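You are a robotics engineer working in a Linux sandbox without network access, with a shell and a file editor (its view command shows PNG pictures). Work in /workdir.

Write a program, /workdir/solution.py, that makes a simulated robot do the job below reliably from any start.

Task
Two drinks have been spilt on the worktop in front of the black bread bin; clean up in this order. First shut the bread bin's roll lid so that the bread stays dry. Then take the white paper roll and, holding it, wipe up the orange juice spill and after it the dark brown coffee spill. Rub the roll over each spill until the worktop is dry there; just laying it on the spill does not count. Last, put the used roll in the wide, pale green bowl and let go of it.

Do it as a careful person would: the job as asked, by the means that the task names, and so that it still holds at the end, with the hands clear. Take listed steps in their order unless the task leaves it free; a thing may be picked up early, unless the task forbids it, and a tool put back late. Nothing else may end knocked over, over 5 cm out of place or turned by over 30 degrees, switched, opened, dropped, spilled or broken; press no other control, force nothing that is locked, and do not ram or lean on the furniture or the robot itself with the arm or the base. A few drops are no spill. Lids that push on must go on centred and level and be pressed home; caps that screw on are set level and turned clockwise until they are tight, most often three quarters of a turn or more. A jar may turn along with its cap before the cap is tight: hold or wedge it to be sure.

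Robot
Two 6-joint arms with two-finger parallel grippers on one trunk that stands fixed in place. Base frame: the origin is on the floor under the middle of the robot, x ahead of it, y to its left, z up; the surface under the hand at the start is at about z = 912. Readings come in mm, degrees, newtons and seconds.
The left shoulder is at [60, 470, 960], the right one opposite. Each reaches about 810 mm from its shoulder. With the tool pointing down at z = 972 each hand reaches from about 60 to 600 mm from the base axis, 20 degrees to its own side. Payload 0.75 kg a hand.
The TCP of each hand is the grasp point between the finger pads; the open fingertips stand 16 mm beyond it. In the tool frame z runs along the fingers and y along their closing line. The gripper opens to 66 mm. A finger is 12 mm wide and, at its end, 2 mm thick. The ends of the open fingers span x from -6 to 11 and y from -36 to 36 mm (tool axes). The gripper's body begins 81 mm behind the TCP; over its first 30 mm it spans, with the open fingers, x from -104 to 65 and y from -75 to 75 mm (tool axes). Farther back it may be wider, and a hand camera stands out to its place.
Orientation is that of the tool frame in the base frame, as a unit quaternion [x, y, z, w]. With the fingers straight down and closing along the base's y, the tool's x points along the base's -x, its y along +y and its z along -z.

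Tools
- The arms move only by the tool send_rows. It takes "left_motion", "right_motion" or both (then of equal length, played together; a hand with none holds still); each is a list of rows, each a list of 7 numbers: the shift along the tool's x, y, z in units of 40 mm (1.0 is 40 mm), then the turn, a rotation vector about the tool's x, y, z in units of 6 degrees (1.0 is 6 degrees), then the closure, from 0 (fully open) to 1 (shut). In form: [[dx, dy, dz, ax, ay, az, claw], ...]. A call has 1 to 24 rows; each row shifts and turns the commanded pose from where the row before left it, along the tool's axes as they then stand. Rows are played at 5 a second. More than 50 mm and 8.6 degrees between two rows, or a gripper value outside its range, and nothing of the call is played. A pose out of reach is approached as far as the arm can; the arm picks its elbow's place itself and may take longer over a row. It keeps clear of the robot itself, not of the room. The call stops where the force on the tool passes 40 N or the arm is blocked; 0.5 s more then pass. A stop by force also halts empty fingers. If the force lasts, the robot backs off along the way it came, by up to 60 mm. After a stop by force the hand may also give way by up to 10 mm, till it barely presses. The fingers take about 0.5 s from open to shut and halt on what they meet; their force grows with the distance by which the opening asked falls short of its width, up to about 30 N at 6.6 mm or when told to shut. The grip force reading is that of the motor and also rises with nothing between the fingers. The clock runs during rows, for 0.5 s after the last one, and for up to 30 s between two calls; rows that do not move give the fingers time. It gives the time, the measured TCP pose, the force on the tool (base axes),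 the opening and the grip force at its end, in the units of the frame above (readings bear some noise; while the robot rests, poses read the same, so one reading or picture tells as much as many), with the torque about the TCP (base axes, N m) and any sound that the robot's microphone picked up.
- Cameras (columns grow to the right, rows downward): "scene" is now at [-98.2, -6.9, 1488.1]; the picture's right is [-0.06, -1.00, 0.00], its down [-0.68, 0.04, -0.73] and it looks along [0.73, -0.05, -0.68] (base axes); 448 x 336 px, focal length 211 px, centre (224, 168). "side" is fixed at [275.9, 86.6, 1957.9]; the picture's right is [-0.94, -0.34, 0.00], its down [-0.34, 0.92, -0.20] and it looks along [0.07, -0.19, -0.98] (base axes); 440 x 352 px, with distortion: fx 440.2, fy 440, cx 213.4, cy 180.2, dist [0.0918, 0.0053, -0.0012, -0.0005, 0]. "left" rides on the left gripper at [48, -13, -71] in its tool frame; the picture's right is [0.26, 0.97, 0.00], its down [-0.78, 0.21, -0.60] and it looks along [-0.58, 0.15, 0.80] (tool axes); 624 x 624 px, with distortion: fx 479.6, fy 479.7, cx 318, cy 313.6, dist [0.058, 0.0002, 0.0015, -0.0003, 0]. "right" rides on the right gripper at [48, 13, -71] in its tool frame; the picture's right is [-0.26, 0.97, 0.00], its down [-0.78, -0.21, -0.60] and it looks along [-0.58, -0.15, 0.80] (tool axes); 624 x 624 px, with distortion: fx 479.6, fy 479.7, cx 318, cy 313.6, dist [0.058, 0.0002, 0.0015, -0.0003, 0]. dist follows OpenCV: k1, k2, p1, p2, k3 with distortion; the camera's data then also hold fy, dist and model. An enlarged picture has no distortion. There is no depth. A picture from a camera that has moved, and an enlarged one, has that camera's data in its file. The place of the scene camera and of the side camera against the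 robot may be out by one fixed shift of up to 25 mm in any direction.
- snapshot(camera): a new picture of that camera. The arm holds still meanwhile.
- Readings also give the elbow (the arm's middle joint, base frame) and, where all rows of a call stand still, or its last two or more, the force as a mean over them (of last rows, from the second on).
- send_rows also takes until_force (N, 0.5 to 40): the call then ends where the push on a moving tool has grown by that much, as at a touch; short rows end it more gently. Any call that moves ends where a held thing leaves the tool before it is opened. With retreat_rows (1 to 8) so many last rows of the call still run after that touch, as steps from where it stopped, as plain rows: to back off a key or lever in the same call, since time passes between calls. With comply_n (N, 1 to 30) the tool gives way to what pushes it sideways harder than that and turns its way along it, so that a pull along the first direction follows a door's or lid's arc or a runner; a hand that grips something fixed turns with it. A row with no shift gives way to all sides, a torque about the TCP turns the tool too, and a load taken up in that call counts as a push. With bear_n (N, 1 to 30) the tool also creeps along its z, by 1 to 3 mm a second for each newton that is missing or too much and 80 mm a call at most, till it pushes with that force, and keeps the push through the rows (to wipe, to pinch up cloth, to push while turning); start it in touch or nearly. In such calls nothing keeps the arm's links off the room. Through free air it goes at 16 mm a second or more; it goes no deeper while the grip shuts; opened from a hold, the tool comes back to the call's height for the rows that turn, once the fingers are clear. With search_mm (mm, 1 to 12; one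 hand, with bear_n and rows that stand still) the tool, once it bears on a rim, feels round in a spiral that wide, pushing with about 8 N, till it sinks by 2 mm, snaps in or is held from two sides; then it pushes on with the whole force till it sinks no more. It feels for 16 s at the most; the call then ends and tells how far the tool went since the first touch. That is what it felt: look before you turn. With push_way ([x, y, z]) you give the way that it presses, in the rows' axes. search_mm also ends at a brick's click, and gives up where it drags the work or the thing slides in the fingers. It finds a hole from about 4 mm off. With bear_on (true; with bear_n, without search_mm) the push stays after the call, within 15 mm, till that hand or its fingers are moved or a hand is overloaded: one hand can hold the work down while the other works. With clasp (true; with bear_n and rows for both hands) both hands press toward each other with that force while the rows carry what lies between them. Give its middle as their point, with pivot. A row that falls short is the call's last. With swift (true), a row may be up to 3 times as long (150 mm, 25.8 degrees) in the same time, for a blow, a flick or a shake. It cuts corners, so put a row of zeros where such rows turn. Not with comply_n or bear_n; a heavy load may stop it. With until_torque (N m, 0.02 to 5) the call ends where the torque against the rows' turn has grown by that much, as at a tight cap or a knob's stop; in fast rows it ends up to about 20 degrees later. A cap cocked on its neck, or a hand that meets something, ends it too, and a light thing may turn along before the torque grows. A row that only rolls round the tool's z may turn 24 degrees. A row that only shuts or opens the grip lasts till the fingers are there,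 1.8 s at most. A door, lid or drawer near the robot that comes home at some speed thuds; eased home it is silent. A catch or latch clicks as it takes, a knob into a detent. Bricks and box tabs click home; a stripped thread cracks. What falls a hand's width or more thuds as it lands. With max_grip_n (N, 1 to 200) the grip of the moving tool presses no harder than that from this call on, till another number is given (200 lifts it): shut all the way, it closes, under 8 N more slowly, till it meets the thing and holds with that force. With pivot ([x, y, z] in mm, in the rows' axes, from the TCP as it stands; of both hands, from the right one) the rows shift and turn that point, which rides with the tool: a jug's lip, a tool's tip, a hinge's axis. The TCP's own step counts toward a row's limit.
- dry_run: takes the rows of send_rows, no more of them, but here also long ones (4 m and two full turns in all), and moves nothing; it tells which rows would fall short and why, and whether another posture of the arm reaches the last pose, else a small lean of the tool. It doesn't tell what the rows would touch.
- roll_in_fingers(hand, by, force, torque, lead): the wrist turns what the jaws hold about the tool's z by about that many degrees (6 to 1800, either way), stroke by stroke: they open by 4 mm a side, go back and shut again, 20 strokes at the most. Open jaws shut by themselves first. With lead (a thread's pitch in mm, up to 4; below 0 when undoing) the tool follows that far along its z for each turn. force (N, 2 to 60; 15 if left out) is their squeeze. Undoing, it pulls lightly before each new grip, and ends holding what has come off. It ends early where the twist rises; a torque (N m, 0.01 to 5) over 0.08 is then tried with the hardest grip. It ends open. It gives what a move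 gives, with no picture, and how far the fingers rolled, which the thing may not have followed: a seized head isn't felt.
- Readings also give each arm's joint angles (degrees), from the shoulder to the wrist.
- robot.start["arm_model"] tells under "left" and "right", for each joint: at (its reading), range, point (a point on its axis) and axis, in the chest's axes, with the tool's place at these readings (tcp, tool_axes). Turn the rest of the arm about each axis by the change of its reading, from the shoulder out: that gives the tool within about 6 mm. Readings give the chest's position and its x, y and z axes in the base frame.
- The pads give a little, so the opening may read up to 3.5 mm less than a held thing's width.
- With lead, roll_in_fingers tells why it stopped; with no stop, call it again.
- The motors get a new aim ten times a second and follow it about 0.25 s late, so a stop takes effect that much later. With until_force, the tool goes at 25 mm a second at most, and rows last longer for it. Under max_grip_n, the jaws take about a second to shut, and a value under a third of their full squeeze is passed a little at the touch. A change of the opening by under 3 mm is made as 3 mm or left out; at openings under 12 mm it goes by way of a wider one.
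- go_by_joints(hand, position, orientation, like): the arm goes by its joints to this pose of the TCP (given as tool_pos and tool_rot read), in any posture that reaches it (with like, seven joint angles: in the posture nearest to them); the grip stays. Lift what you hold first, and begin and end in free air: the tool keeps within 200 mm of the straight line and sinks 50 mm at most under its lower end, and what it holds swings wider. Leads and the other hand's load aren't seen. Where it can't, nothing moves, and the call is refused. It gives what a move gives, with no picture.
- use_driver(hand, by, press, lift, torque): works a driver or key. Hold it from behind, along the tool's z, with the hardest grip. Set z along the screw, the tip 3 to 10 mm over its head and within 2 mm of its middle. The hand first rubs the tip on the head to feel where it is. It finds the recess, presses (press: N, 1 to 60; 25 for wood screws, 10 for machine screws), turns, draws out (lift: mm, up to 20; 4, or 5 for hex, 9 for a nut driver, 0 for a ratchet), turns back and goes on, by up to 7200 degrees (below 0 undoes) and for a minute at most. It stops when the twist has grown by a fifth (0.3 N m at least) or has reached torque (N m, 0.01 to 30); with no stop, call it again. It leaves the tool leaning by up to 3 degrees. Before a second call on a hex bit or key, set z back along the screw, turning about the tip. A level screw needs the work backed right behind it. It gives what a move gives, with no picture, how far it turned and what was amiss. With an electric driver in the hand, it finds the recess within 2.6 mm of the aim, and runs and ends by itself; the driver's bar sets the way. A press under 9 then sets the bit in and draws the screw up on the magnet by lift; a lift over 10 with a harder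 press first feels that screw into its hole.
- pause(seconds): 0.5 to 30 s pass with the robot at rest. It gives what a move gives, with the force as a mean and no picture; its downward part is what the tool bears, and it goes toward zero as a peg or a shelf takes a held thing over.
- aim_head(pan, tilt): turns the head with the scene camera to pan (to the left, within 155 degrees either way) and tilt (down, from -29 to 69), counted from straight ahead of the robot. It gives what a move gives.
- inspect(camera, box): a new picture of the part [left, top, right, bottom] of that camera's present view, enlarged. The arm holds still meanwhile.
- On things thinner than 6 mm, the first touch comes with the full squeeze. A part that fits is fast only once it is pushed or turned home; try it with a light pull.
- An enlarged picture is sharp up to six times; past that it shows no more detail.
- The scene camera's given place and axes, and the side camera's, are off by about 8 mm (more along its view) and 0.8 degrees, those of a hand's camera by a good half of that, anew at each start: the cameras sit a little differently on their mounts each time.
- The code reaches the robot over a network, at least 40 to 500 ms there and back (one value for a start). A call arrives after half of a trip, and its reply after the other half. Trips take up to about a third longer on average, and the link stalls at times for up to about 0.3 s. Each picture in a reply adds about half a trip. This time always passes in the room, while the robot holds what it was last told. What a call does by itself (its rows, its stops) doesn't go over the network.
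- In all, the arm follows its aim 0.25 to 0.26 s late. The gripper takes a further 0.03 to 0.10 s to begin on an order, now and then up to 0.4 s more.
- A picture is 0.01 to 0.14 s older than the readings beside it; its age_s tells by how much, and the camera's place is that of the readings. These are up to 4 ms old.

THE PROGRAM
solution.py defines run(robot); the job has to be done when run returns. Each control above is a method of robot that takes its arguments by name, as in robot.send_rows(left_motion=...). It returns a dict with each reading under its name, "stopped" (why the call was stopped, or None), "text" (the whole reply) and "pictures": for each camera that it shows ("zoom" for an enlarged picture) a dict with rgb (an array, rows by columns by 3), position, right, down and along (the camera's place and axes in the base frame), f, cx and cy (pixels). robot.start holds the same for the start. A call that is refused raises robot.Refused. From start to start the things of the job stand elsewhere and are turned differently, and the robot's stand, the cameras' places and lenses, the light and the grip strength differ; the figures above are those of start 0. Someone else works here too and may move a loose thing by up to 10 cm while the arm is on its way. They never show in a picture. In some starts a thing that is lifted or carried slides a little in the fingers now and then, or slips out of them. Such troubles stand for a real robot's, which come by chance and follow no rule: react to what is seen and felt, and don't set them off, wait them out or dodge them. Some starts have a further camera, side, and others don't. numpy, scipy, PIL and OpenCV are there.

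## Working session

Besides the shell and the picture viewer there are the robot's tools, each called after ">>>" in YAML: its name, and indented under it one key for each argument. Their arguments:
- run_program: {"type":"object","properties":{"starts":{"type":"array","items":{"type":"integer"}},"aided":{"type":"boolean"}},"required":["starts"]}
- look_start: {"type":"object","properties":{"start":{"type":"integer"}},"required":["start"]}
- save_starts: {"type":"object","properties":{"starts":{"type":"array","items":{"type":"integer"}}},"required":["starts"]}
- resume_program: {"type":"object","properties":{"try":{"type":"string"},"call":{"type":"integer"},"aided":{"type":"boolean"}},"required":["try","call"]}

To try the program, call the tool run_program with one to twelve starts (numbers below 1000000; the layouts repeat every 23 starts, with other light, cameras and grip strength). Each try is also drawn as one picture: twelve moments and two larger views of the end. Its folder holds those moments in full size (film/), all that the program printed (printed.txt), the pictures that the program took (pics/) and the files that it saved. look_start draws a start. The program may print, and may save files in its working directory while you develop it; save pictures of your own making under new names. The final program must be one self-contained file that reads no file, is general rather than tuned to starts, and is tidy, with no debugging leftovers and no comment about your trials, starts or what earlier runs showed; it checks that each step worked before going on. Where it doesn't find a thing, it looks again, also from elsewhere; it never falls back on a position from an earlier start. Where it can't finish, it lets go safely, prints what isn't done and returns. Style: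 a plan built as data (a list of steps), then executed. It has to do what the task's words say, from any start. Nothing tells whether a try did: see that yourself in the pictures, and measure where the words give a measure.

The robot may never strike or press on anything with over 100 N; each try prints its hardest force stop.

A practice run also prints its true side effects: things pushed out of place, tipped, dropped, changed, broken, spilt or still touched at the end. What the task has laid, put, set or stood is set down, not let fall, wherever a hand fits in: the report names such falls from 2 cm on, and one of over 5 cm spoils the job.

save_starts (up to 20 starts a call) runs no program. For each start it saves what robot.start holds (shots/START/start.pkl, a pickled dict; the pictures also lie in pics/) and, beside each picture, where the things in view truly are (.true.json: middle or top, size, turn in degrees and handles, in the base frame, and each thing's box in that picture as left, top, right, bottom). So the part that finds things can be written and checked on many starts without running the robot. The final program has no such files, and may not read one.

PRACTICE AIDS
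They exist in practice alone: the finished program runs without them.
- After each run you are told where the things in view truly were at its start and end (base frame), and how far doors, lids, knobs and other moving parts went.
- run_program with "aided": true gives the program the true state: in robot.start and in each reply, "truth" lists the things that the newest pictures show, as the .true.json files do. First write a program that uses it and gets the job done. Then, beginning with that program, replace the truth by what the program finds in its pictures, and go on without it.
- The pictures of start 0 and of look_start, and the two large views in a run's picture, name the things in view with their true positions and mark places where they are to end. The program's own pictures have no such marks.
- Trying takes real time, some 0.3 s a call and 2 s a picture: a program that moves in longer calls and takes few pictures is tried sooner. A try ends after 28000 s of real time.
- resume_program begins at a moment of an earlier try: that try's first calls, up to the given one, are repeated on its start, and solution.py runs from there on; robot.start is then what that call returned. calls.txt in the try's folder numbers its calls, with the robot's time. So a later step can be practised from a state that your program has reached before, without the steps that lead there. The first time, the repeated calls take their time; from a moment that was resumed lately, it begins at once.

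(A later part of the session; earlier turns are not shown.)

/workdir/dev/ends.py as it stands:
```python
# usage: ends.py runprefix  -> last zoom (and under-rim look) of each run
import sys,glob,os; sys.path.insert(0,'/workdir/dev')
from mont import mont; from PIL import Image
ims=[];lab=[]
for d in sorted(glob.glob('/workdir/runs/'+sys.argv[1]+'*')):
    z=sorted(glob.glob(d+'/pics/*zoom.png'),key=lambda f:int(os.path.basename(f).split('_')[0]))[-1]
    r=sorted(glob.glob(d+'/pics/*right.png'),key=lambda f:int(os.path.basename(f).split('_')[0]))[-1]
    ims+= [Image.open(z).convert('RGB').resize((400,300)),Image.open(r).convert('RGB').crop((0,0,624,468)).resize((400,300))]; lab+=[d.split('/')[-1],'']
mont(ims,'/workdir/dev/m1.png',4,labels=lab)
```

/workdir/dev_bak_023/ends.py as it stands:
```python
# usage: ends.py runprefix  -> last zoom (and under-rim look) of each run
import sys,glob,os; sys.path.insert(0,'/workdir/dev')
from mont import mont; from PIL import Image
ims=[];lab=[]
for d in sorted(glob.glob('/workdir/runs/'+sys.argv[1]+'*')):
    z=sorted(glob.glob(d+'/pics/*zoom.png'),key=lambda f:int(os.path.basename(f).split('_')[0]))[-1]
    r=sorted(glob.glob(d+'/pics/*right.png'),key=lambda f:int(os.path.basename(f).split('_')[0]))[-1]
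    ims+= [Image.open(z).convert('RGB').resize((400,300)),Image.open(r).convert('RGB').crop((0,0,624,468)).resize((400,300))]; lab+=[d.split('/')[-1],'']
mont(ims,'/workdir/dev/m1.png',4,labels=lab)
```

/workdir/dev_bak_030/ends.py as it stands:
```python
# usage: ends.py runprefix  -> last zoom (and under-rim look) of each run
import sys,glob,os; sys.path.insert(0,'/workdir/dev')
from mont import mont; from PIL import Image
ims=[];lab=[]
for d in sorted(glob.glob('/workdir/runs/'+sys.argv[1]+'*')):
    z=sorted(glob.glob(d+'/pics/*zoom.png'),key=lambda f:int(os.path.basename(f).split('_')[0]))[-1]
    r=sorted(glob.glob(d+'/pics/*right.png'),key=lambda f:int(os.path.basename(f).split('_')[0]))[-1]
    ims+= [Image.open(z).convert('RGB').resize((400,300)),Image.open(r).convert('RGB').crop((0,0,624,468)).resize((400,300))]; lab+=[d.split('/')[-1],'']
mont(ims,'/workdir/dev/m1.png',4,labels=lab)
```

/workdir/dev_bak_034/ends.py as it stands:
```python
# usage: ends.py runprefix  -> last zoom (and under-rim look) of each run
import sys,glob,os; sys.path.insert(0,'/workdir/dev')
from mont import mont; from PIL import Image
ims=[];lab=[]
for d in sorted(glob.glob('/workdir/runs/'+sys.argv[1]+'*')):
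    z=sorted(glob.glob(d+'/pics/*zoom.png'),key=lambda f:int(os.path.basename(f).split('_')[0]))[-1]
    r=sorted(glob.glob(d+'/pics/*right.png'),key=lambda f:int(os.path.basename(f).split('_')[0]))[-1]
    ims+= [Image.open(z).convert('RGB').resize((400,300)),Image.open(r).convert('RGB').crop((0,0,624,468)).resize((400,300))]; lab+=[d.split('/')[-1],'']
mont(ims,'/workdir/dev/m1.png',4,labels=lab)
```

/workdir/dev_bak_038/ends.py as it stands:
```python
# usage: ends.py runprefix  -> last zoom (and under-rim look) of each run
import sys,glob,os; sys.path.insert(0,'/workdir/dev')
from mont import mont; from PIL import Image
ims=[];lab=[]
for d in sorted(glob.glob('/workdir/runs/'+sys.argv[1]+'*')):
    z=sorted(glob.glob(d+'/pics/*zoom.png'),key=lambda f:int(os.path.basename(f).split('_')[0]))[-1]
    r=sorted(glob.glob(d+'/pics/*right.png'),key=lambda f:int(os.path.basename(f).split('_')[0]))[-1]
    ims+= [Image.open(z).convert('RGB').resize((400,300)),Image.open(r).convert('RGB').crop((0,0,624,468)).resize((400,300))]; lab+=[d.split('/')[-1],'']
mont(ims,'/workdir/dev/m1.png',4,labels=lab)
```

```bash
cd /workdir && python3 dev/ends.py 039; ls runs/039_start153/pics; cat runs/039_start153/calls.txt | head -60; sed -n 420,800p solution.py
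```

```text
000_left.json
000_left.png
000_right.json
000_right.png
000_scene.json
000_scene.png
000_side.json
000_side.png
004_scene.json
004_scene.png
006_scene.json
006_scene.png
007_zoom.json
007_zoom.png
008_scene.json
008_scene.png
009_zoom.json
009_zoom.png
011_right.json
011_right.png
015_zoom.json
015_zoom.png
017_right.json
017_right.png
023_zoom.json
023_zoom.png
026_right.json
026_right.png
032_zoom.json
032_zoom.png
034_right.json
034_right.png
040_zoom.json
040_zoom.png
043_right.json
043_right.png
1 3.0 s send_rows
2 3.8 s go_by_joints
3 5.0 s aim_head
4 5.0 s snapshot
5 6.2 s aim_head
6 6.2 s snapshot
7 6.4 s inspect
8 6.6 s snapshot
9 6.7 s inspect
10 10.0 s send_rows
11 10.1 s snapshot
12 13.8 s send_rows
13 14.6 s go_by_joints
14 14.7 s inspect
15 18.2 s send_rows
16 18.3 s snapshot
17 21.9 s send_rows
18 22.7 s go_by_joints
19 23.9 s send_rows
20 24.6 s go_by_joints
21 24.7 s inspect
22 28.2 s send_rows
23 28.3 s snapshot
24 31.9 s send_rows
25 32.7 s go_by_joints
26 33.5 s send_rows
27 34.2 s go_by_joints
28 34.3 s inspect
29 38.1 s send_rows
30 38.1 s snapshot
31 41.8 s send_rows
32 42.5 s go_by_joints
33 43.3 s send_rows
34 44.1 s go_by_joints
35 44.1 s inspect
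36 47.7 s send_rows
37 47.7 s snapshot
38 51.2 s send_rows
39 52.0 s go_by_joints
40 52.7 s send_rows
41 53.5 s go_by_joints
                                    [((9, 9, 9), 3, 5), ((2, 2, 2), 1, 3)])
        fits.append((rating, turn, rough + Rotation.from_euler("z", turn, degrees=True).apply(shift)))
    rating, turn, shift = max(fits, key=lambda fit: fit[0])
    if rating < 0.25:
        raise Trouble("the hand camera does not show the spill")
    return about, turn, shift


# ---------------------------------------------------------------- the arms

def tool_axes(turn, tilt):
    """The tool with its fingers tilted from straight down toward a heading."""
    return Rotation.from_euler("yz", [-tilt, turn], degrees=True).as_matrix() @ np.diag([-1.0, 1.0, -1.0])


class Arm:
    """One arm. It keeps track of its aim, which the soft joints follow only roughly."""

    def __init__(self, robot, name):
        self.robot, self.name = robot, name
        self.side = 1 if name == "left" else -1
        self.shoulder = np.array([60.0, 470.0 * self.side, 960.0])
        self.closure, self.holding = 0.0, False
        self.camera_shift, self.camera_rating = np.zeros(3), 0.0
        self.watching, self.alignment = False, None     # a spill, and how its view fits the map
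        self.read(robot.start)
        self.aim, self.aim_axes = self.tcp, self.axes
        self.place_camera(robot.start["pictures"][name])

    def read(self, reply):
        self.tcp = np.array(reply[self.name + "_tool_pos"], float)
        self.axes = Rotation.from_quat(reply[self.name + "_tool_rot"]).as_matrix()
        self.gap = reply[self.name + "_finger_gap"]
        self.joints = reply[self.name + "_joint angles"]

    def bearing_to(self, place):
        return bearing(place[:2] - self.shoulder[:2])

    def overreach(self, tcp, axes):
        """By how much the TCP is too far out from the shoulder; below zero it is within reach."""
        wrist = tcp - WRIST * axes[:, 2] - self.shoulder
        return length(wrist[..., :2]) - np.sqrt(np.maximum(REACH ** 2 - wrist[..., 2] ** 2, 0))

    def drawn_in(self, tcp, axes):
        return tcp - max(self.overreach(tcp, axes), 0) * unit(at_height(tcp - self.shoulder, 0))

    def has_roll(self):
        return abs(self.gap - (ROLL_RADIUS - CORE_RADIUS)) < 14

    def move(self, path, axes=None, step=30.0, rest=0, press=False):
        """Aims along a path as far as it is in reach, turning evenly to the given axes."""
        path = np.vstack([self.aim, path])
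        axes = self.aim_axes if axes is None else axes
        turn = Rotation.from_matrix(self.aim_axes.T @ axes).as_rotvec(degrees=True)
        count = int(max(path_length(path) / step, length(turn) / 7)) + 1
        turn_a_row = Rotation.from_rotvec(turn / count, degrees=True).as_matrix()
        rows = []
        for point in along_path(path, count + 1)[1:]:
            frame = self.aim_axes @ turn_a_row
            point = self.drawn_in(point, frame)
            rows.append([*((point - self.aim) @ self.aim_axes / 40), *(turn / count / 6), self.closure])
            self.aim, self.aim_axes = point, frame
        rows += [[0, 0, 0, 0, 0, 0, self.closure]] * rest
        options = {"bear_n": RUB_FORCE, "push_way": (-UP @ axes).tolist()} if press else {}
        for part in np.array_split(np.array(rows, float), -(-len(rows) // 24)):
            reply = self.robot.send_rows(**{self.name + "_motion": part.tolist()}, **options)
            self.read(reply)
            slipped = self.holding and not self.has_roll()
            if reply["stopped"] or slipped:
                self.aim, self.aim_axes = self.tcp, self.axes
                self.holding = self.holding and not slipped
                raise Trouble("the roll slipped out" if slipped else f"stopped: {reply['stopped']}")
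        if press:
            self.aim = at_height(self.aim, self.tcp[2])

    def move_by(self, shift, **how):
        self.move([self.aim + shift], **how)

    def settle(self, target, within=3.0, step=8.0):
        """Shifts the aim until the hand itself has come to the target."""
        for _ in range(4):
            if length(target - self.tcp) < within:
                break
            self.move_by(target - self.tcp, step=step)

    def come_to(self, target):
        """Nears a target downward and outward: on its way up or in, the hand sags far more."""
        outward, way = unit(at_height(target - self.shoulder, 0)), target - self.tcp
        if way @ outward < -4 or way[2] > 4:
            self.move([self.aim + (max(way[2], 0) + 25) * UP, self.aim + way + 25 * UP - 20 * outward], step=12)
        self.settle(target, within=5, step=10)

    def rise_to(self, z, within=3.0):
        """Lifts the hand until it has itself come up to this height."""
        for _ in range(14):
            if self.tcp[2] > z - within:
                return
            self.move_by(max(z - self.tcp[2], 3.5) * UP, step=8)
        raise Trouble(f"the {self.name} hand does not come up")

    def sink_to(self, z, within=1.5):
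        for _ in range(8):
            if self.tcp[2] > z + within:
                self.move_by(min(z - self.tcp[2], -3.0) * UP, step=8)

    def grip(self, closure):
        self.closure = closure
        self.move_by(0, rest=3)

    def back_out(self):
        """Opens the fingers and draws them back and up."""
        self.holding = False
        self.grip(0.0)
        self.move_by(55 * unit(0.2 * UP - self.aim_axes[:, 2]), step=7)

    def park(self):
        """Goes up and aside, out of the head camera's way, and makes aim and arm agree."""
        place, axes = self.shoulder + [240, 0, 230], tool_axes(0, 15)
        over = self.aim + 0.2 * (place - self.aim)
        self.closure, self.watching = 0.0, False
        self.move([at_height(over, max(over[2], place[2] - 50)), place], axes)
        self.read(self.robot.go_by_joints(hand=self.name, position=place.tolist(), like=self.joints,
                                          orientation=Rotation.from_matrix(axes).as_quat().tolist()))

    def place_camera(self, picture):
        """The open fingers in this hand's pictures show where its camera truly is."""
        if self.gap > OPENING - 3:
            shift, rating = fit_fingers(View(picture), self.tcp, self.axes, self.gap)
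            if rating > self.camera_rating:
                self.camera_shift, self.camera_rating = shift, rating

    def view(self):
        picture = self.robot.snapshot(camera=self.name)["pictures"][self.name]
        self.place_camera(picture)
        return View(picture, self.axes @ self.camera_shift)


# ---------------------------------------------------------------- what the head camera knows

class Scene:
    """The map of the worktop. Its places differ from the arms' by a small offset."""

    def __init__(self, robot):
        self.robot = robot
        self.shift = np.zeros(3)

    def wide(self):
        self.whole = View(self.robot.snapshot(camera="scene")["pictures"]["scene"], self.shift)
        return self.whole

    def zoom(self, point, half_width):
        """An enlarged picture of the surroundings of a point."""
        size = self.whole.size
        half = min(half_width * self.whole.focal[0] / length(point - self.whole.eye) / size[0], 0.5) * size
        middle = np.clip(self.whole.project(point), half, size - half)
        box = np.round(np.concatenate([middle - half, middle + half])).astype(int).tolist()
        return View(self.robot.inspect(camera="scene", box=box)["pictures"]["zoom"], self.shift)

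    def survey(self, pan, tilt):
        """Turns the head to the bowl and maps the bowl, the bin, the spills and the hob."""
        self.shift = np.zeros(3)
        self.robot.aim_head(pan=pan, tilt=tilt)
        sight = at_height(spot_bowl(self.wide()) + [110, 30], WORKTOP) - self.whole.eye
        self.robot.aim_head(pan=float(bearing(sight)), tilt=float(-np.degrees(np.arcsin(unit(sight)[2]))))
        guess = spot_bowl(self.wide())
        rim = fit_bowl(self.zoom(at_height(guess, WORKTOP + RIM_HEIGHT), 170), guess, height_span=40)
        self.shift = (WORKTOP + RIM_HEIGHT - rim[2]) * UP
        self.bowl = self.first_bowl = rim[:2]
        self.wide()
        view = self.zoom(at_height(self.bowl + [120, 0], WORKTOP), 330)
        worktop = worktop_colour(view, self.bowl)
        self.front, self.inward = fit_bin_front(view, worktop, self.bowl)
        self.first_front = self.front
        self.spills = find_spills(view, worktop, self.open_top())
        self.wet = {name: cells.copy() for name, cells in self.spills.items()}
        self.dry_at_first = self.wet_and_dry(view)[1]
        self.behind_bowl = view.behind(self.bowl, BOWL_RADIUS + 4, [RIM_HEIGHT])
        dark = (light(view.level(WORKTOP) - worktop) < -0.9) & (distance_to(self.spills["coffee"]) > 15)
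        self.hob_distance = distance_to(sum(patches(dark & self.open_top(15), 3000), np.zeros_like(dark)))

    def recess(self):
        """How far the bin has given way."""
        return (self.front - self.first_front) @ self.inward

    def along_bin(self):
        return np.array([-self.inward[1], self.inward[0]])

    def open_top(self, margin=0.0):
        """The cells that the bin neither covers nor hides."""
        off = CELLS - self.front
        return (off @ self.inward < -PLINTH - margin) | (abs(off @ self.along_bin()) > BIN_WIDTH / 2 + 60)

    def lid_point(self, angle, radius):
        """A point in the lid's middle plane, as seen from its axle."""
        level, rise = radius * np.moveaxis(heading(angle), -1, 0)
        return np.multiply.outer(-level, at_height(self.inward, 0)) + np.multiply.outer(rise, UP)

    def axle(self):
        return at_height(self.front + AXLE_DEPTH * self.inward, WORKTOP + AXLE_HEIGHT)

    def handle_angle(self):
        """Looks at the bin and gives the angle at which its handle stands over the axle."""
        middle = self.axle() + self.lid_point(35, HANDLE_RADIUS)
        view = self.zoom(middle - 40 * UP, 230)
        self.find_bin_again(view)
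        along = at_height(self.along_bin(), 0)
        sight = unit(fit_bar(view, middle, along, 100, side=7, step=0.5).sum(0))
        angles = np.arange(0, 85, 0.2)
        arc = self.axle() + self.lid_point(angles, HANDLE_RADIUS) - view.eye
        best = abs(arc @ np.cross(sight, along)).argmin()
        aside = (sight * (arc[best] @ sight) - arc[best]) @ along
        self.front = self.front + aside * along[:2]
        return angles[best]

    def find_bin_again(self, view):
        try:
            point, self.inward = fit_bin_front(view, worktop_colour(view, self.bowl), self.bowl)
        except Trouble:
            return
        self.front = self.front + (point - self.front) @ self.inward * self.inward

    def find_bowl_again(self, view):
        try:
            self.bowl = fit_bowl(view, self.bowl)[:2]
        except Trouble:
            self.bowl = fit_bowl(view, spot_bowl(self.wide()))[:2]

    def look_at_bowl(self):
        self.find_bowl_again(self.zoom(at_height(self.bowl, WORKTOP + RIM_HEIGHT), 230))

    def base_at(self, place):
        """The height at which the roll stands there."""
        return WORKTOP + FLOOR_HEIGHT * (length(place - self.bowl) < BOWL_RADIUS / 2)

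    def find_roll(self):
        view = self.wide()
        guess = spot_roll(view, worktop_colour(view, self.bowl))
        view = self.zoom(at_height((guess + self.bowl) / 2, WORKTOP + 40), 300)
        self.find_bowl_again(view)
        return fit_roll(view, worktop_colour(view, self.bowl), guess, self.base_at(guess))[0]

    def wet_and_dry(self, view):
        """The cells that a picture shows to be wet, and those that it shows to be dry."""
        colours = view.level(WORKTOP) - worktop_colour(view, self.bowl)
        seen = self.open_top() & ~view.behind(self.bowl, BOWL_RADIUS + 4, [RIM_HEIGHT])
        seen &= length(CELLS - self.bowl) > 0.7 * BOWL_RADIUS
        bare = (abs(warmth(colours)) < 0.12) & (light(colours) > -0.7) & (light(colours) < 0.3)
        return seen & (warmth(colours) > 0.22), seen & bare

    def note_wet(self, view, name, hidden):
        """Brings the map of a spill up to date with a picture."""
        wet, dry = self.wet_and_dry(view)
        others = np.any([cells for other, cells in self.spills.items() if other != name], axis=0)
        near = distance_to(self.spills[name]) < np.minimum(distance_to(others), 12)
        parts = patches(wet & (self.open_top(8) | self.open_top(2) & near), 12)
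        wet = sum((part for part in parts if area(part & near) > area(part & others)), np.zeros_like(wet))
        wet &= distance_to(others) > 8
        self.wet[name] = self.wet[name] & (hidden | ~dry) | (wet & ~hidden)
        self.spills[name] |= self.wet[name] & self.open_top(8)

    def map_under_rim(self, view, name):
        """Adds what a hand camera sees of a spill. Gives the way in which its view fits the map."""
        if area(self.wet[name]) < 0.8 * area(self.spills[name]):
            raise Trouble("the spill has lost its outline")
        alignment = align_with_map(view, worktop_colour(view, self.bowl), self.wet[name], self.dry_at_first,
                                   self.bowl)
        self.note_wet(view.moved(*alignment), name, hidden=self.dry_at_first | self.wet[name])
        return alignment

    def assume_wet(self, name):
        """Takes a spill to go on behind the bowl, up to its rim."""
        self.wet[name] |= (self.behind_bowl & (distance_to(self.spills[name]) < 55)
                           & (length(CELLS - self.first_bowl) > BOWL_RADIUS))

    def bin_distance(self, places):
        """How far places are from the bin's plinth or the handle of its shut lid."""
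        depth, aside = (places - self.front) @ self.inward, abs((places - self.front) @ self.along_bin())
        return np.minimum(*(np.hypot(np.maximum(-depth - out, 0), np.maximum(aside - width / 2, 0))
                            for out, width in ((PLINTH, BIN_WIDTH), (HANDLE_JUT, HANDLE_LENGTH))))

    def room(self, shun=None):
        """For each cell, how much room the roll has there, also from a spill to be shunned."""
        distances = [length(CELLS - self.bowl) - BOWL_RADIUS - RIM_GAP, self.bin_distance(CELLS),
                     self.hob_distance - 4]
        if shun:
            distances.append(distance_to(self.spills[shun]) - 9)
        return np.min(distances, axis=0) - ROLL_RADIUS

    def off_handle(self, places):
        """These places for the roll, drawn back so far that it can pass the lid's handle."""
        excess = (places - self.front) @ self.inward + ROLL_RADIUS + HANDLE_JUT + HANDLE_GAP
        return places - np.multiply.outer(np.maximum(excess, 0), self.inward)

    def way_round_bowl(self, start, goal, free):
        """A path for the roll that passes behind the bowl and keeps to the free cells."""
        ends = np.array([start, goal]) - self.bowl
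        count = int(length(goal - start) / 6) + 3
        turns, radii = np.linspace(*bearing(ends), count), np.linspace(*length(ends), count)
        path = self.off_handle(self.bowl + radii[:, None] * heading(turns))
        return np.vstack([nearest_in(free, path)[:-1], goal])


def rubbing_loop(patch, free):
    """A closed path for the roll's middle on which its end sweeps the whole patch."""
    cells = CELLS[patch]
    middle = (cells.min(0) + cells.max(0)) / 2
    ways = heading(np.arange(0, 361, 10))
    rim = cells[((cells - middle) @ ways.T).argmax(0)] + 10 * ways
    rim = along_path(rim, max(int(path_length(rim) / 8), 16))
    radius = np.maximum(length(rim - middle) - (ROLL_RADIUS - 12), 22)
    loop = nearest_in(free, middle + radius[:, None] * unit(rim - middle))
    loop = np.where((length(loop - rim) > ROLL_RADIUS - 6)[:, None], nearest_in(free, rim), loop)
    return nearest_in(free, along_path(loop, int(path_length(loop) / 6) + 2))


# ---------------------------------------------------------------- the job

class Job:
    def __init__(self, robot):
        self.scene = Scene(robot)
        self.left, self.right = Arm(robot, "left"), Arm(robot, "right")
        self.offset = np.zeros(2)       # from a place on the map to the same place for the arm
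        self.lid_offset = None          # the same for the lid's handle
        self.tilt = HOLD_TILTS[-1]      # of the fingers that hold the roll
        self.stand_z = None             # the hand's height when the roll that it holds stands
        self.offsets = []               # as measured since the roll was last taken
        self.rounds = {"juice": 0, "coffee": 0}
        self.pushes = BIN_PUSHES
        self.undone = []

    # Looking.

    def look_round(self, attempt):
        self.right.park()
        self.scene.survey(*((-10, 42), (-35, 48), (15, 36))[attempt % 3])

    def look_under_rim(self, arm, name):
        """Aims a hand camera from the side at the part of a spill that the bowl hides."""
        scene = self.scene
        target = scene.bowl + self.offset + 110 * unit(CELLS[scene.spills[name]].mean(0) - scene.bowl)
        for turn in -arm.side * np.arange(90, 45, -5):
            place, axes = at_height(target - 235 * heading(turn), WORKTOP + 205), tool_axes(turn, 24)
            if arm.overreach(place, axes) < -15:
                break
        arm.move([place], axes)
        arm.watching = True
        if not arm.alignment:
            try:
                arm.alignment = scene.map_under_rim(arm.view(), name)
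            except Trouble:
                scene.assume_wet(name)

    def map_juice(self, attempt):
        self.look_under_rim(self.right, "juice")
        self.right.park()

    # The lid.

    def sight_handle(self, guess, aside):
        """Where the right hand's camera sees the handle. Its length tells how far off it is."""
        arm, along = self.right, at_height(self.scene.along_bin(), 0)
        axes = tool_axes(arm.bearing_to(guess) - 3, 62)
        vantage = guess + aside * along + 10 * UP - 115 * axes[:, 2]
        arm.move([at_height((arm.aim + vantage) / 2, max(vantage[2], arm.aim[2])), vantage], axes)
        view = arm.view()
        sights = fit_bar(view, guess + 8 * UP, along, 30, side=5, step=0.9)
        ranges = np.linalg.lstsq(sights.T * [-1, 1], HANDLE_LENGTH * along, rcond=None)[0]
        handle = view.eye + ranges @ sights / 2
        if length(handle - guess) > 60:
            raise Trouble("the cameras disagree about the handle")
        return handle

    def shut_lid(self, attempt):
        """Hooks the shut fingertips over the handle and draws it down its arc.

        The handle's height is taken from the map: the wrist's true slant would falsify it.
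        """
        scene, arm = self.scene, self.right
        angle = scene.handle_angle()
        if angle < HANDLE_SHUT + HANDLE_PLAY / 2:
            return
```

View /workdir/runs/039_start153/film.png

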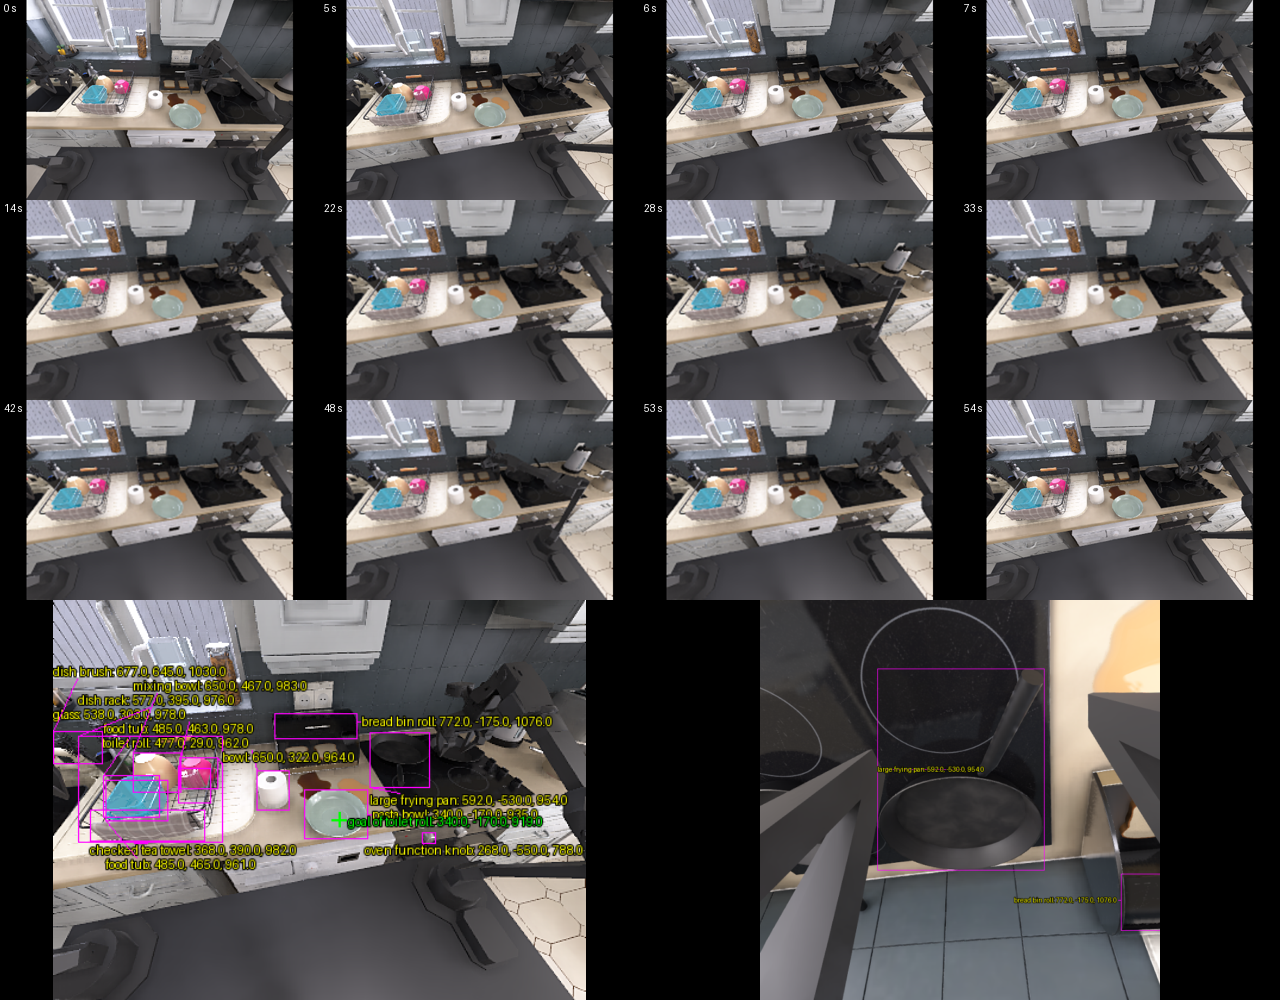

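```bash
cd /workdir && cp dev/m1.png dev/ends039.png && python3 - <<'E'
from PIL import Image
d='runs/039_start153/pics/'
fs=['015_zoom','017_right','026_right','034_right','043_right','000_right']
W=520
im=Image.new('RGB',(W*3,W*2))
for i,f in enumerate(fs):
    a=Image.open(d+f+'.png'); a.thumbnail((W,W)); im.paste(a,((i%3)*W,(i//3)*W))
im.save('dev/m2.png')
E
sed -n 800,1184p solution.py
```

```text
            return
        on_map = scene.axle() + scene.lid_point(angle, HANDLE_RADIUS)
        guess = on_map + at_height(self.offset, 0)
        if attempt or self.lid_offset is None:
            self.lid_offset = (self.sight_handle(guess, 32 - 10 * attempt) - on_map)[:2]
        turn = arm.bearing_to(guess) - 3
        axle = scene.axle() + at_height(self.lid_offset - 20 * scene.along_bin(), 9)
        angles = np.linspace(angle + 7, HANDLE_SHUT - attempt, 12)
        tips = axle + scene.lid_point(angles, LID_RADIUS + np.interp(angles, [15, 50], [4, 1]) - 2 * attempt)
        for tilt in range(58, 76, 2):
            axes = tool_axes(turn, tilt)
            if arm.overreach(tips[0] - FINGERTIP * axes[:, 2], axes) < -7:
                break
        first = tips[0] - FINGERTIP * axes[:, 2]
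        hover = first + scene.lid_point(52, 32.0)
        arm.closure = 1.0
        arm.move([hover + 15 * unit(UP - axes[:, 2]), hover], axes, step=12)
        arm.settle(hover)
        lag = arm.aim - arm.tcp
        try:
            arm.move([first + lag], step=5)
        except Trouble:
            lag = arm.tcp - first       # the fingertips have met the lid early
        last_axes = tool_axes(turn, 52)
        arm.move(tips + lag - FINGERTIP * np.linspace(axes[:, 2], last_axes[:, 2], len(tips)), last_axes, step=5)
        arm.move_by(45 * unit(0.7 * UP - at_height(scene.inward, 0)), step=8)
        arm.park()
        if scene.handle_angle() > HANDLE_SHUT + HANDLE_PLAY:
            raise Trouble("the lid is still open")
        self.offset = self.lid_offset

    # Handling the roll.

    def hand_over(self, arm, places, z, turn):
        """Where the TCP is when it holds the roll at these places on the map."""
        return at_height(places + self.offset + HOLD_ASIDE * heading(turn + 90 * arm.side), z)

    def turn_of(self, arm):
        return bearing(arm.aim_axes[:, 2])

    def roll_place(self, arm):
        return (arm.tcp - self.hand_over(arm, np.zeros(2), 0, self.turn_of(arm)))[:2]

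    def in_reach(self, arm, places, turn, tilt, spare, lift=0.0):
        tcp = self.hand_over(arm, places, WORKTOP + ROLL_HEIGHT + lift, turn)
        return arm.overreach(tcp, tool_axes(turn, tilt)) < -spare

    def tilt_for(self, arm, places):
        """The least tilt of the fingers at which the arm reaches all these places with ease."""
        for tilt in HOLD_TILTS:
            if all(self.in_reach(arm, place, arm.bearing_to(place), tilt, EASY_SPARE) for place in places):
                break
        return tilt

    def grasp(self, arm, place, tilt):
        """Guides one finger into the roll's core by the hand camera, and pinches the wall."""
        self.tilt = tilt
        axes = tool_axes(arm.bearing_to(place) + 5 * arm.side, tilt)
        depth = 29 - 0.4 * tilt
        to_tcp = -axes @ [1.25, -arm.side * OPENING / 2, FINGERTIP - depth]
        top = self.scene.base_at(place) + ROLL_HEIGHT
        core = at_height(place + self.offset, top)
        far = core + to_tcp - 110 * axes[:, 2]
        arm.move([far + 25 * UP - 35 * axes[:, 2], far], axes)
        core = fit_core(arm.view(), core, 36)
        back = 55
        for _ in range(7):
            arm.come_to(core + to_tcp - back * axes[:, 2])
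            before, core = core, fit_core(arm.view(), at_height(core, top), 30)
            if back < 40 and length(core - before) < 5:
                break
            back = 30 if length(core - before) < 15 else 70
        else:
            raise Trouble("the roll's core is not clear")
        goal = core + to_tcp
        aside = goal - arm.tcp - ((goal - arm.tcp) @ axes[:, 2]) * axes[:, 2]
        arm.move([arm.aim + aside, arm.aim + goal - arm.tcp], step=4)
        for _ in range(3):
            if length(goal - arm.tcp) > 3.5 and length(goal - arm.aim) < 30:
                arm.move_by(goal - arm.tcp, step=4)
        if length(goal - arm.tcp) > 8:
            raise Trouble("the finger does not go into the core")
        self.pinch(arm)
        self.stand_z, self.offsets = arm.tcp[2] - (self.scene.base_at(place) - WORKTOP), []
        self.look_at_held_roll(arm)

    def pinch(self, arm):
        """Shuts the fingers on the wall, a little higher or lower until their gap is snug."""
        arm.grip(1.0)
        for _ in range(3):
            if abs(arm.gap - SNUG_GAP) < 1:
                break
            rise = np.clip((arm.gap - SNUG_GAP) / 0.45, -3, 7) if arm.has_roll() else -7
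            z = arm.tcp[2] + rise
            arm.grip(0.1)
            (arm.rise_to if rise > 0 else arm.sink_to)(z, within=1.5)
            arm.grip(1.0)
        if not arm.has_roll():
            raise Trouble("the fingers missed the roll's wall")
        arm.holding = True

    def look_at_held_roll(self, arm, view=None):
        """Sets the offset anew from where the held roll stands. Lets go of it if it leans."""
        scene, place = self.scene, self.roll_place(arm)
        view = view or scene.zoom(at_height((place + scene.bowl) / 2, WORKTOP + 40), 280)
        scene.find_bowl_again(view)
        try:
            seen, lean = fit_roll(view, worktop_colour(view, scene.bowl), place, scene.base_at(place),
                                  hinge=-arm.aim_axes[:, 1])
        except Trouble:
            return
        if abs(lean) > 10:
            self.let_go(arm)
            raise Trouble("the roll had turned in the fingers")
        self.offsets.append(self.offset + place - seen)
        self.offset = np.median(self.offsets[-3:], axis=0)

    def carry(self, arm, goal, turn):
        """Lifts the roll, takes it behind the bowl to the goal and stands it there."""
        scene, start = self.scene, self.roll_place(arm)
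        from_bowl = length(start - scene.bowl) < BOWL_RADIUS
        z = self.stand_z + (RIM_HEIGHT + RIM_CLEARANCE if from_bowl else CARRY_HEIGHT)
        arm.rise_to(z - 15)
        arm.move([arm.aim + 15 * UP], tool_axes(self.turn_of(arm), self.tilt + CARRY_LEAN), step=6)
        arm.rise_to(z)
        close_by = (scene.room() > 12) & (length(CELLS - scene.bowl) < BOWL_RADIUS + ROLL_RADIUS + 30)
        path = [goal] if from_bowl or length(goal - start) < 100 else scene.way_round_bowl(start, goal, close_by)
        turns = np.linspace(self.turn_of(arm), turn, len(path) + 1)[1:]
        for part in np.array_split(np.arange(len(path)), 1 + len(path) // 20):
            points = self.hand_over(arm, np.array(path)[part], arm.aim[2], turns[part])
            arm.move(points, tool_axes(turns[part[-1]], self.tilt + CARRY_LEAN), step=14)
            arm.rise_to(z, within=8)
        self.set_down(arm, self.stand_z)

    def set_down(self, arm, z):
        arm.move_by((z + 4 - arm.tcp[2]) * UP, axes=tool_axes(self.turn_of(arm), self.tilt), step=6)
        arm.move_by(0, rest=10, press=True)

    def slide(self, path, step=8.0):
        """Rubs the roll along a path on the map, pressing it down."""
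        arm = self.right
        arm.move(self.hand_over(arm, np.array(path), arm.aim[2], self.turn_of(arm)), step=step, press=True)

    def slide_to(self, goal, free):
        self.slide(self.scene.way_round_bowl(self.roll_place(self.right), goal, free))

    def let_go(self, arm):
        """Takes the push off the standing roll, opens the fingers and leaves."""
        arm.rise_to(arm.tcp[2] + 1.5, within=0)
        arm.back_out()
        arm.park()

    def fetch(self, place):
        """The nearer hand stands a far-off roll where the right hand reaches it with ease."""
        scene = self.scene
        near = self.in_reach(self.right, CELLS, self.right.bearing_to(place), HOLD_TILTS[-1], 30)
        beside = (CELLS - scene.bowl) @ scene.along_bin() > BOWL_RADIUS
        goal = nearest_in(near & beside & (scene.room("coffee") > 16), place)
        arm = min(self.left, self.right, key=lambda arm: length(place + self.offset - arm.shoulder[:2]))
        tilt = self.tilt_for(arm, [place, goal])
        while tilt < FETCH_TILT and not self.in_reach(arm, place, arm.bearing_to(place), tilt, 14):
            tilt += 2
        self.grasp(arm, place, tilt)
        self.carry(arm, goal, self.turn_of(arm))
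        self.let_go(arm)

    def take_roll(self, attempt):
        """Takes the roll in the right hand, unless it has it."""
        scene, arm = self.scene, self.right
        if arm.holding:
            return
        if self.left.watching:
            self.left.park()
        place = scene.find_roll()
        if not self.in_reach(arm, place, arm.bearing_to(place), HOLD_TILTS[-1], 20 if attempt % 2 else 6):
            self.fetch(place)
            place = scene.find_roll()
        farthest = rubbing_loop(scene.spills["coffee"], scene.room() > 0)
        self.grasp(arm, place, self.tilt_for(arm, [place, *farthest]))

    # Wiping.

    def free_cells(self, name, shun):
        """Where the roll may stand while it wipes this spill."""
        scene = self.scene
        middle = CELLS[scene.spills[name]].mean(0)
        free = (scene.room(shun) > 0) & ((CELLS - scene.bowl) @ scene.inward > 0)
        free &= self.in_reach(self.right, CELLS, self.right.bearing_to(middle), self.tilt, 0)
        labels, _ = ndimage.label(free)
        return labels == labels[cell_of(nearest_in(free, middle))]

    def check_spill(self, name):
        """Looks at the spill, the bowl, the bin and the roll. Gives the cells the roll hides."""
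        scene, arm = self.scene, self.right
        view = scene.zoom(at_height(scene.bowl + [120, -30], WORKTOP), 270)
        self.look_at_held_roll(arm, view)
        place, self.stand_z = self.roll_place(arm), arm.tcp[2]
        scene.find_bin_again(view)
        views = [view]                  # the head's picture has the last word
        if self.left.watching and self.left.alignment:
            views.insert(0, self.left.view().moved(*self.left.alignment))
        for view in views:
            hidden = view.behind(place, ROLL_RADIUS + 12, np.linspace(0, ROLL_HEIGHT, 8))
            scene.note_wet(view, name, hidden)
        return hidden

    def ease_bowl(self, name, shun):
        """Eases the bowl aside with the roll, a little, where its rim overhangs what is wet."""
        scene = self.scene
        cells = CELLS[scene.wet[name]]
        under_rim = BOWL_RADIUS + RIM_GAP - length(cells - scene.bowl)
        way = unit(scene.bowl - cells[under_rim.argmax()])
        nudges = np.arange(1, under_rim.max() + 4)
        nudges = nudges[length(scene.bowl + nudges[:, None] * way - scene.first_bowl) < MOST_NUDGE]
        if not len(nudges):
            return
        goal, free = scene.bowl + nudges[-1] * way, self.free_cells(name, shun)
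        start = nearest_in(free, scene.bowl - (BOWL_RADIUS + ROLL_RADIUS + 25) * way)
        self.slide_to(start, free)
        aim = goal - (BOWL_RADIUS + ROLL_RADIUS - NUDGE_SLACK) * way
        for _ in range(4):
            self.slide([aim], step=3)
            scene.look_at_bowl()
            short = (goal - scene.bowl) @ way
            if short < 1.5:
                break
            aim = aim + min(short + 1, 6) * way
        self.slide([start])
        self.check_spill(name)

    def rub(self, name, shun, wet, laps):
        """Rubs round and round over every patch of these cells."""
        free = self.free_cells(name, shun)
        for cluster in patches(distance_to(wet) < 20, 0):
            loop = rubbing_loop(cluster & wet, free)
            self.slide_to(loop[0], free)
            rounds = int(np.clip(100 * laps / max(path_length(loop), 1), laps, 3 * laps))
            self.slide(np.tile(loop, (rounds, 1)))
            passed = np.zeros_like(free)
            passed[cell_of(loop)] = True
            self.scene.wet[name] &= ~(cluster & wet) | (distance_to(passed) > ROLL_RADIUS + 2)

    def rub_along_bin(self, name, shun, wet):
        """Rubs to and fro over these cells, brushing the bin but never its handle's ends.

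        Each call goes a little farther in, so that the bin gives way. Once it resists, none follows.
        """
        scene, end = self.scene, HANDLE_LENGTH / 2
        push = self.pushes[0] - max(scene.recess(), 0)
        later, self.pushes = self.pushes[1:], ()
        asides = (CELLS[wet] - scene.front) @ scene.along_bin()
        for first, last, jut in ((10 - end, end - 10, HANDLE_JUT), (end + 40, BIN_WIDTH / 2, PLINTH),
                                 (-BIN_WIDTH / 2, -end - 40, PLINTH)):
            near = asides[(asides > first - 18) & (asides < last + 18)]
            if len(near):
                right = np.clip(near.min() - 15, first, last - 35)
                left = np.clip(near.max() + 15, right + 35, last)
                marks = np.array([[right, -10]] + [[right, push - 3], [left, push - 3], [left, push], [right, push]] * 6
                                 + [[right, -14]]) - [0, ROLL_RADIUS + jut]
                path = scene.front + marks @ [scene.along_bin(), scene.inward]
                self.slide_to(path[0], self.free_cells(name, shun))
                self.slide(path, step=5)
        self.pushes = later

    def stand_aside(self, name, shun, place):
        """Slides the roll out of the cameras' way. A last short stroke back sets it upright."""
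        free = self.free_cells(name, shun)
        goal = nearest_in(free & (self.scene.room(shun) > 4), self.scene.off_handle(place))
        path = self.scene.way_round_bowl(self.roll_place(self.right), goal, free)
        self.slide([*path, *path[:-5:-1]])

    def wipe(self, attempt, name, shun=None, watch=False):
        """Rubs a spill, looks, and rubs what is left, until the worktop is dry there."""
        scene, arm = self.scene, self.right
        self.take_roll(attempt)
        middle = CELLS[scene.spills[name]].mean(0)
        turn, free = arm.bearing_to(middle), self.free_cells(name, shun)
        if arm.tcp[2] > self.stand_z + 12 or distance_to(free)[cell_of(self.roll_place(arm))] > 25:
            self.carry(arm, nearest_in(free & (scene.room(shun) > 12), middle), turn)
        place = nearest_in(free, self.roll_place(arm))
        arm.move([self.hand_over(arm, place, arm.aim[2], turn)], tool_axes(turn, self.tilt), step=4, press=True)
        self.check_spill(name)
        if watch and not self.left.watching:
            self.look_under_rim(self.left, name)
        while area(scene.wet[name]) >= SPECK and self.rounds[name] < RUB_ROUNDS:
            count = self.rounds[name]
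            if count:
                self.ease_bowl(name, shun)
            at_bin = scene.wet[name] & (scene.bin_distance(CELLS) < 8) & (count > 0)
            in_open, enough = scene.wet[name] & ~at_bin, 0 if self.pushes == BIN_PUSHES else DROP
            go_on_at_bin = area(at_bin) > enough and self.pushes and scene.recess() < MOST_RECESS
            if not (in_open.any() or go_on_at_bin):
                break
            self.rub(name, shun if count < 3 else None, in_open, 4 if count else 6)
            self.rounds[name] += 1
            if go_on_at_bin:
                self.rub_along_bin(name, shun, at_bin)
            for aside in (-200, 130):
                self.stand_aside(name, shun, middle + [0, aside])
                if not (self.check_spill(name) & scene.spills[name]).any():
                    break
        if area(scene.wet[name]) > DROPS:
            self.undone.append(f"wipe up the last {area(scene.wet[name]):.0f} mm2 of the {name}")

    # Putting the roll away.

    def put_in_bowl(self, attempt):
        """Lifts the roll over the rim, stands it on the bowl's floor and lets go."""
        scene, arm = self.scene, self.right
        if self.left.watching:
            self.left.park()
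        self.take_roll(attempt)
        inside = length(self.roll_place(arm) - scene.bowl) < BOWL_RADIUS / 3
        z = self.stand_z + (FLOOR_HEIGHT if inside else RIM_HEIGHT) + RIM_CLEARANCE
        arm.rise_to(z)
        for _ in range(8):
            scene.look_at_bowl()
            way = scene.bowl - self.roll_place(arm)
            if length(way) < 7:
                break
            arm.move_by(at_height(unit(way) * min(length(way), 60), 0), step=8)
            arm.rise_to(z, within=4)
        else:
            raise Trouble("the roll does not come over the bowl")
        self.set_down(arm, self.stand_z + FLOOR_HEIGHT)
        scene.look_at_bowl()
        if length(scene.bowl - self.roll_place(arm)) > BOWL_RADIUS / 3:
            raise Trouble("the roll has come down beside the bowl's floor")
        self.let_go(arm)
        if length(scene.find_roll() - scene.bowl) > BOWL_RADIUS / 2:
            raise Trouble("the roll is not in the bowl")

    # When something goes wrong.

    def recover(self):
        """Brings each hand to where any step can begin anew."""
        if self.left.holding:
            self.set_down(self.left, self.stand_z)
            self.let_go(self.left)
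        for arm in (self.right, self.left):
            if not (arm.holding or arm.watching):
                if arm.tcp[2] < WORKTOP + 200:
                    arm.back_out()
                arm.park()

    def give_up(self):
        if self.right.holding:
            self.set_down(self.right, self.stand_z + self.scene.base_at(self.roll_place(self.right)) - WORKTOP)
            self.let_go(self.right)
        self.left.watching = False
        self.recover()


# What is to be done, the method that does and checks it, its arguments, and how often to try.
PLAN = [
    ("find the bowl, the bin and the spills", Job.look_round, {}, 3),
    ("see how far the juice runs under the bowl", Job.map_juice, {}, 2),
    ("shut the bread bin", Job.shut_lid, {}, 4),
    ("take the paper roll", Job.take_roll, {}, 5),
    ("wipe up the juice", Job.wipe, {"name": "juice", "shun": "coffee"}, 12),
    ("wipe up the coffee", Job.wipe, {"name": "coffee", "watch": True}, 12),
    ("put the roll in the bowl", Job.put_in_bowl, {}, 6),
    ("make sure that the bin is still shut", Job.shut_lid, {}, 4),
]


def run(robot):
    job = Job(robot)
    for index, (what, method, arguments, tries) in enumerate(PLAN):
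        for attempt in range(tries):
            try:
                if attempt:
                    job.recover()
                method(job, attempt, **arguments)
                break
            except (Trouble, robot.Refused) as trouble:
                print(f"{what}: {trouble}")
        else:
            try:
                job.give_up()
            except (Trouble, robot.Refused) as trouble:
                print(f"letting go: {trouble}")
            job.undone += [step[0] for step in PLAN[index:]]
            break
    print("Not done: " + "; ".join(job.undone) if job.undone else "Done.")
```

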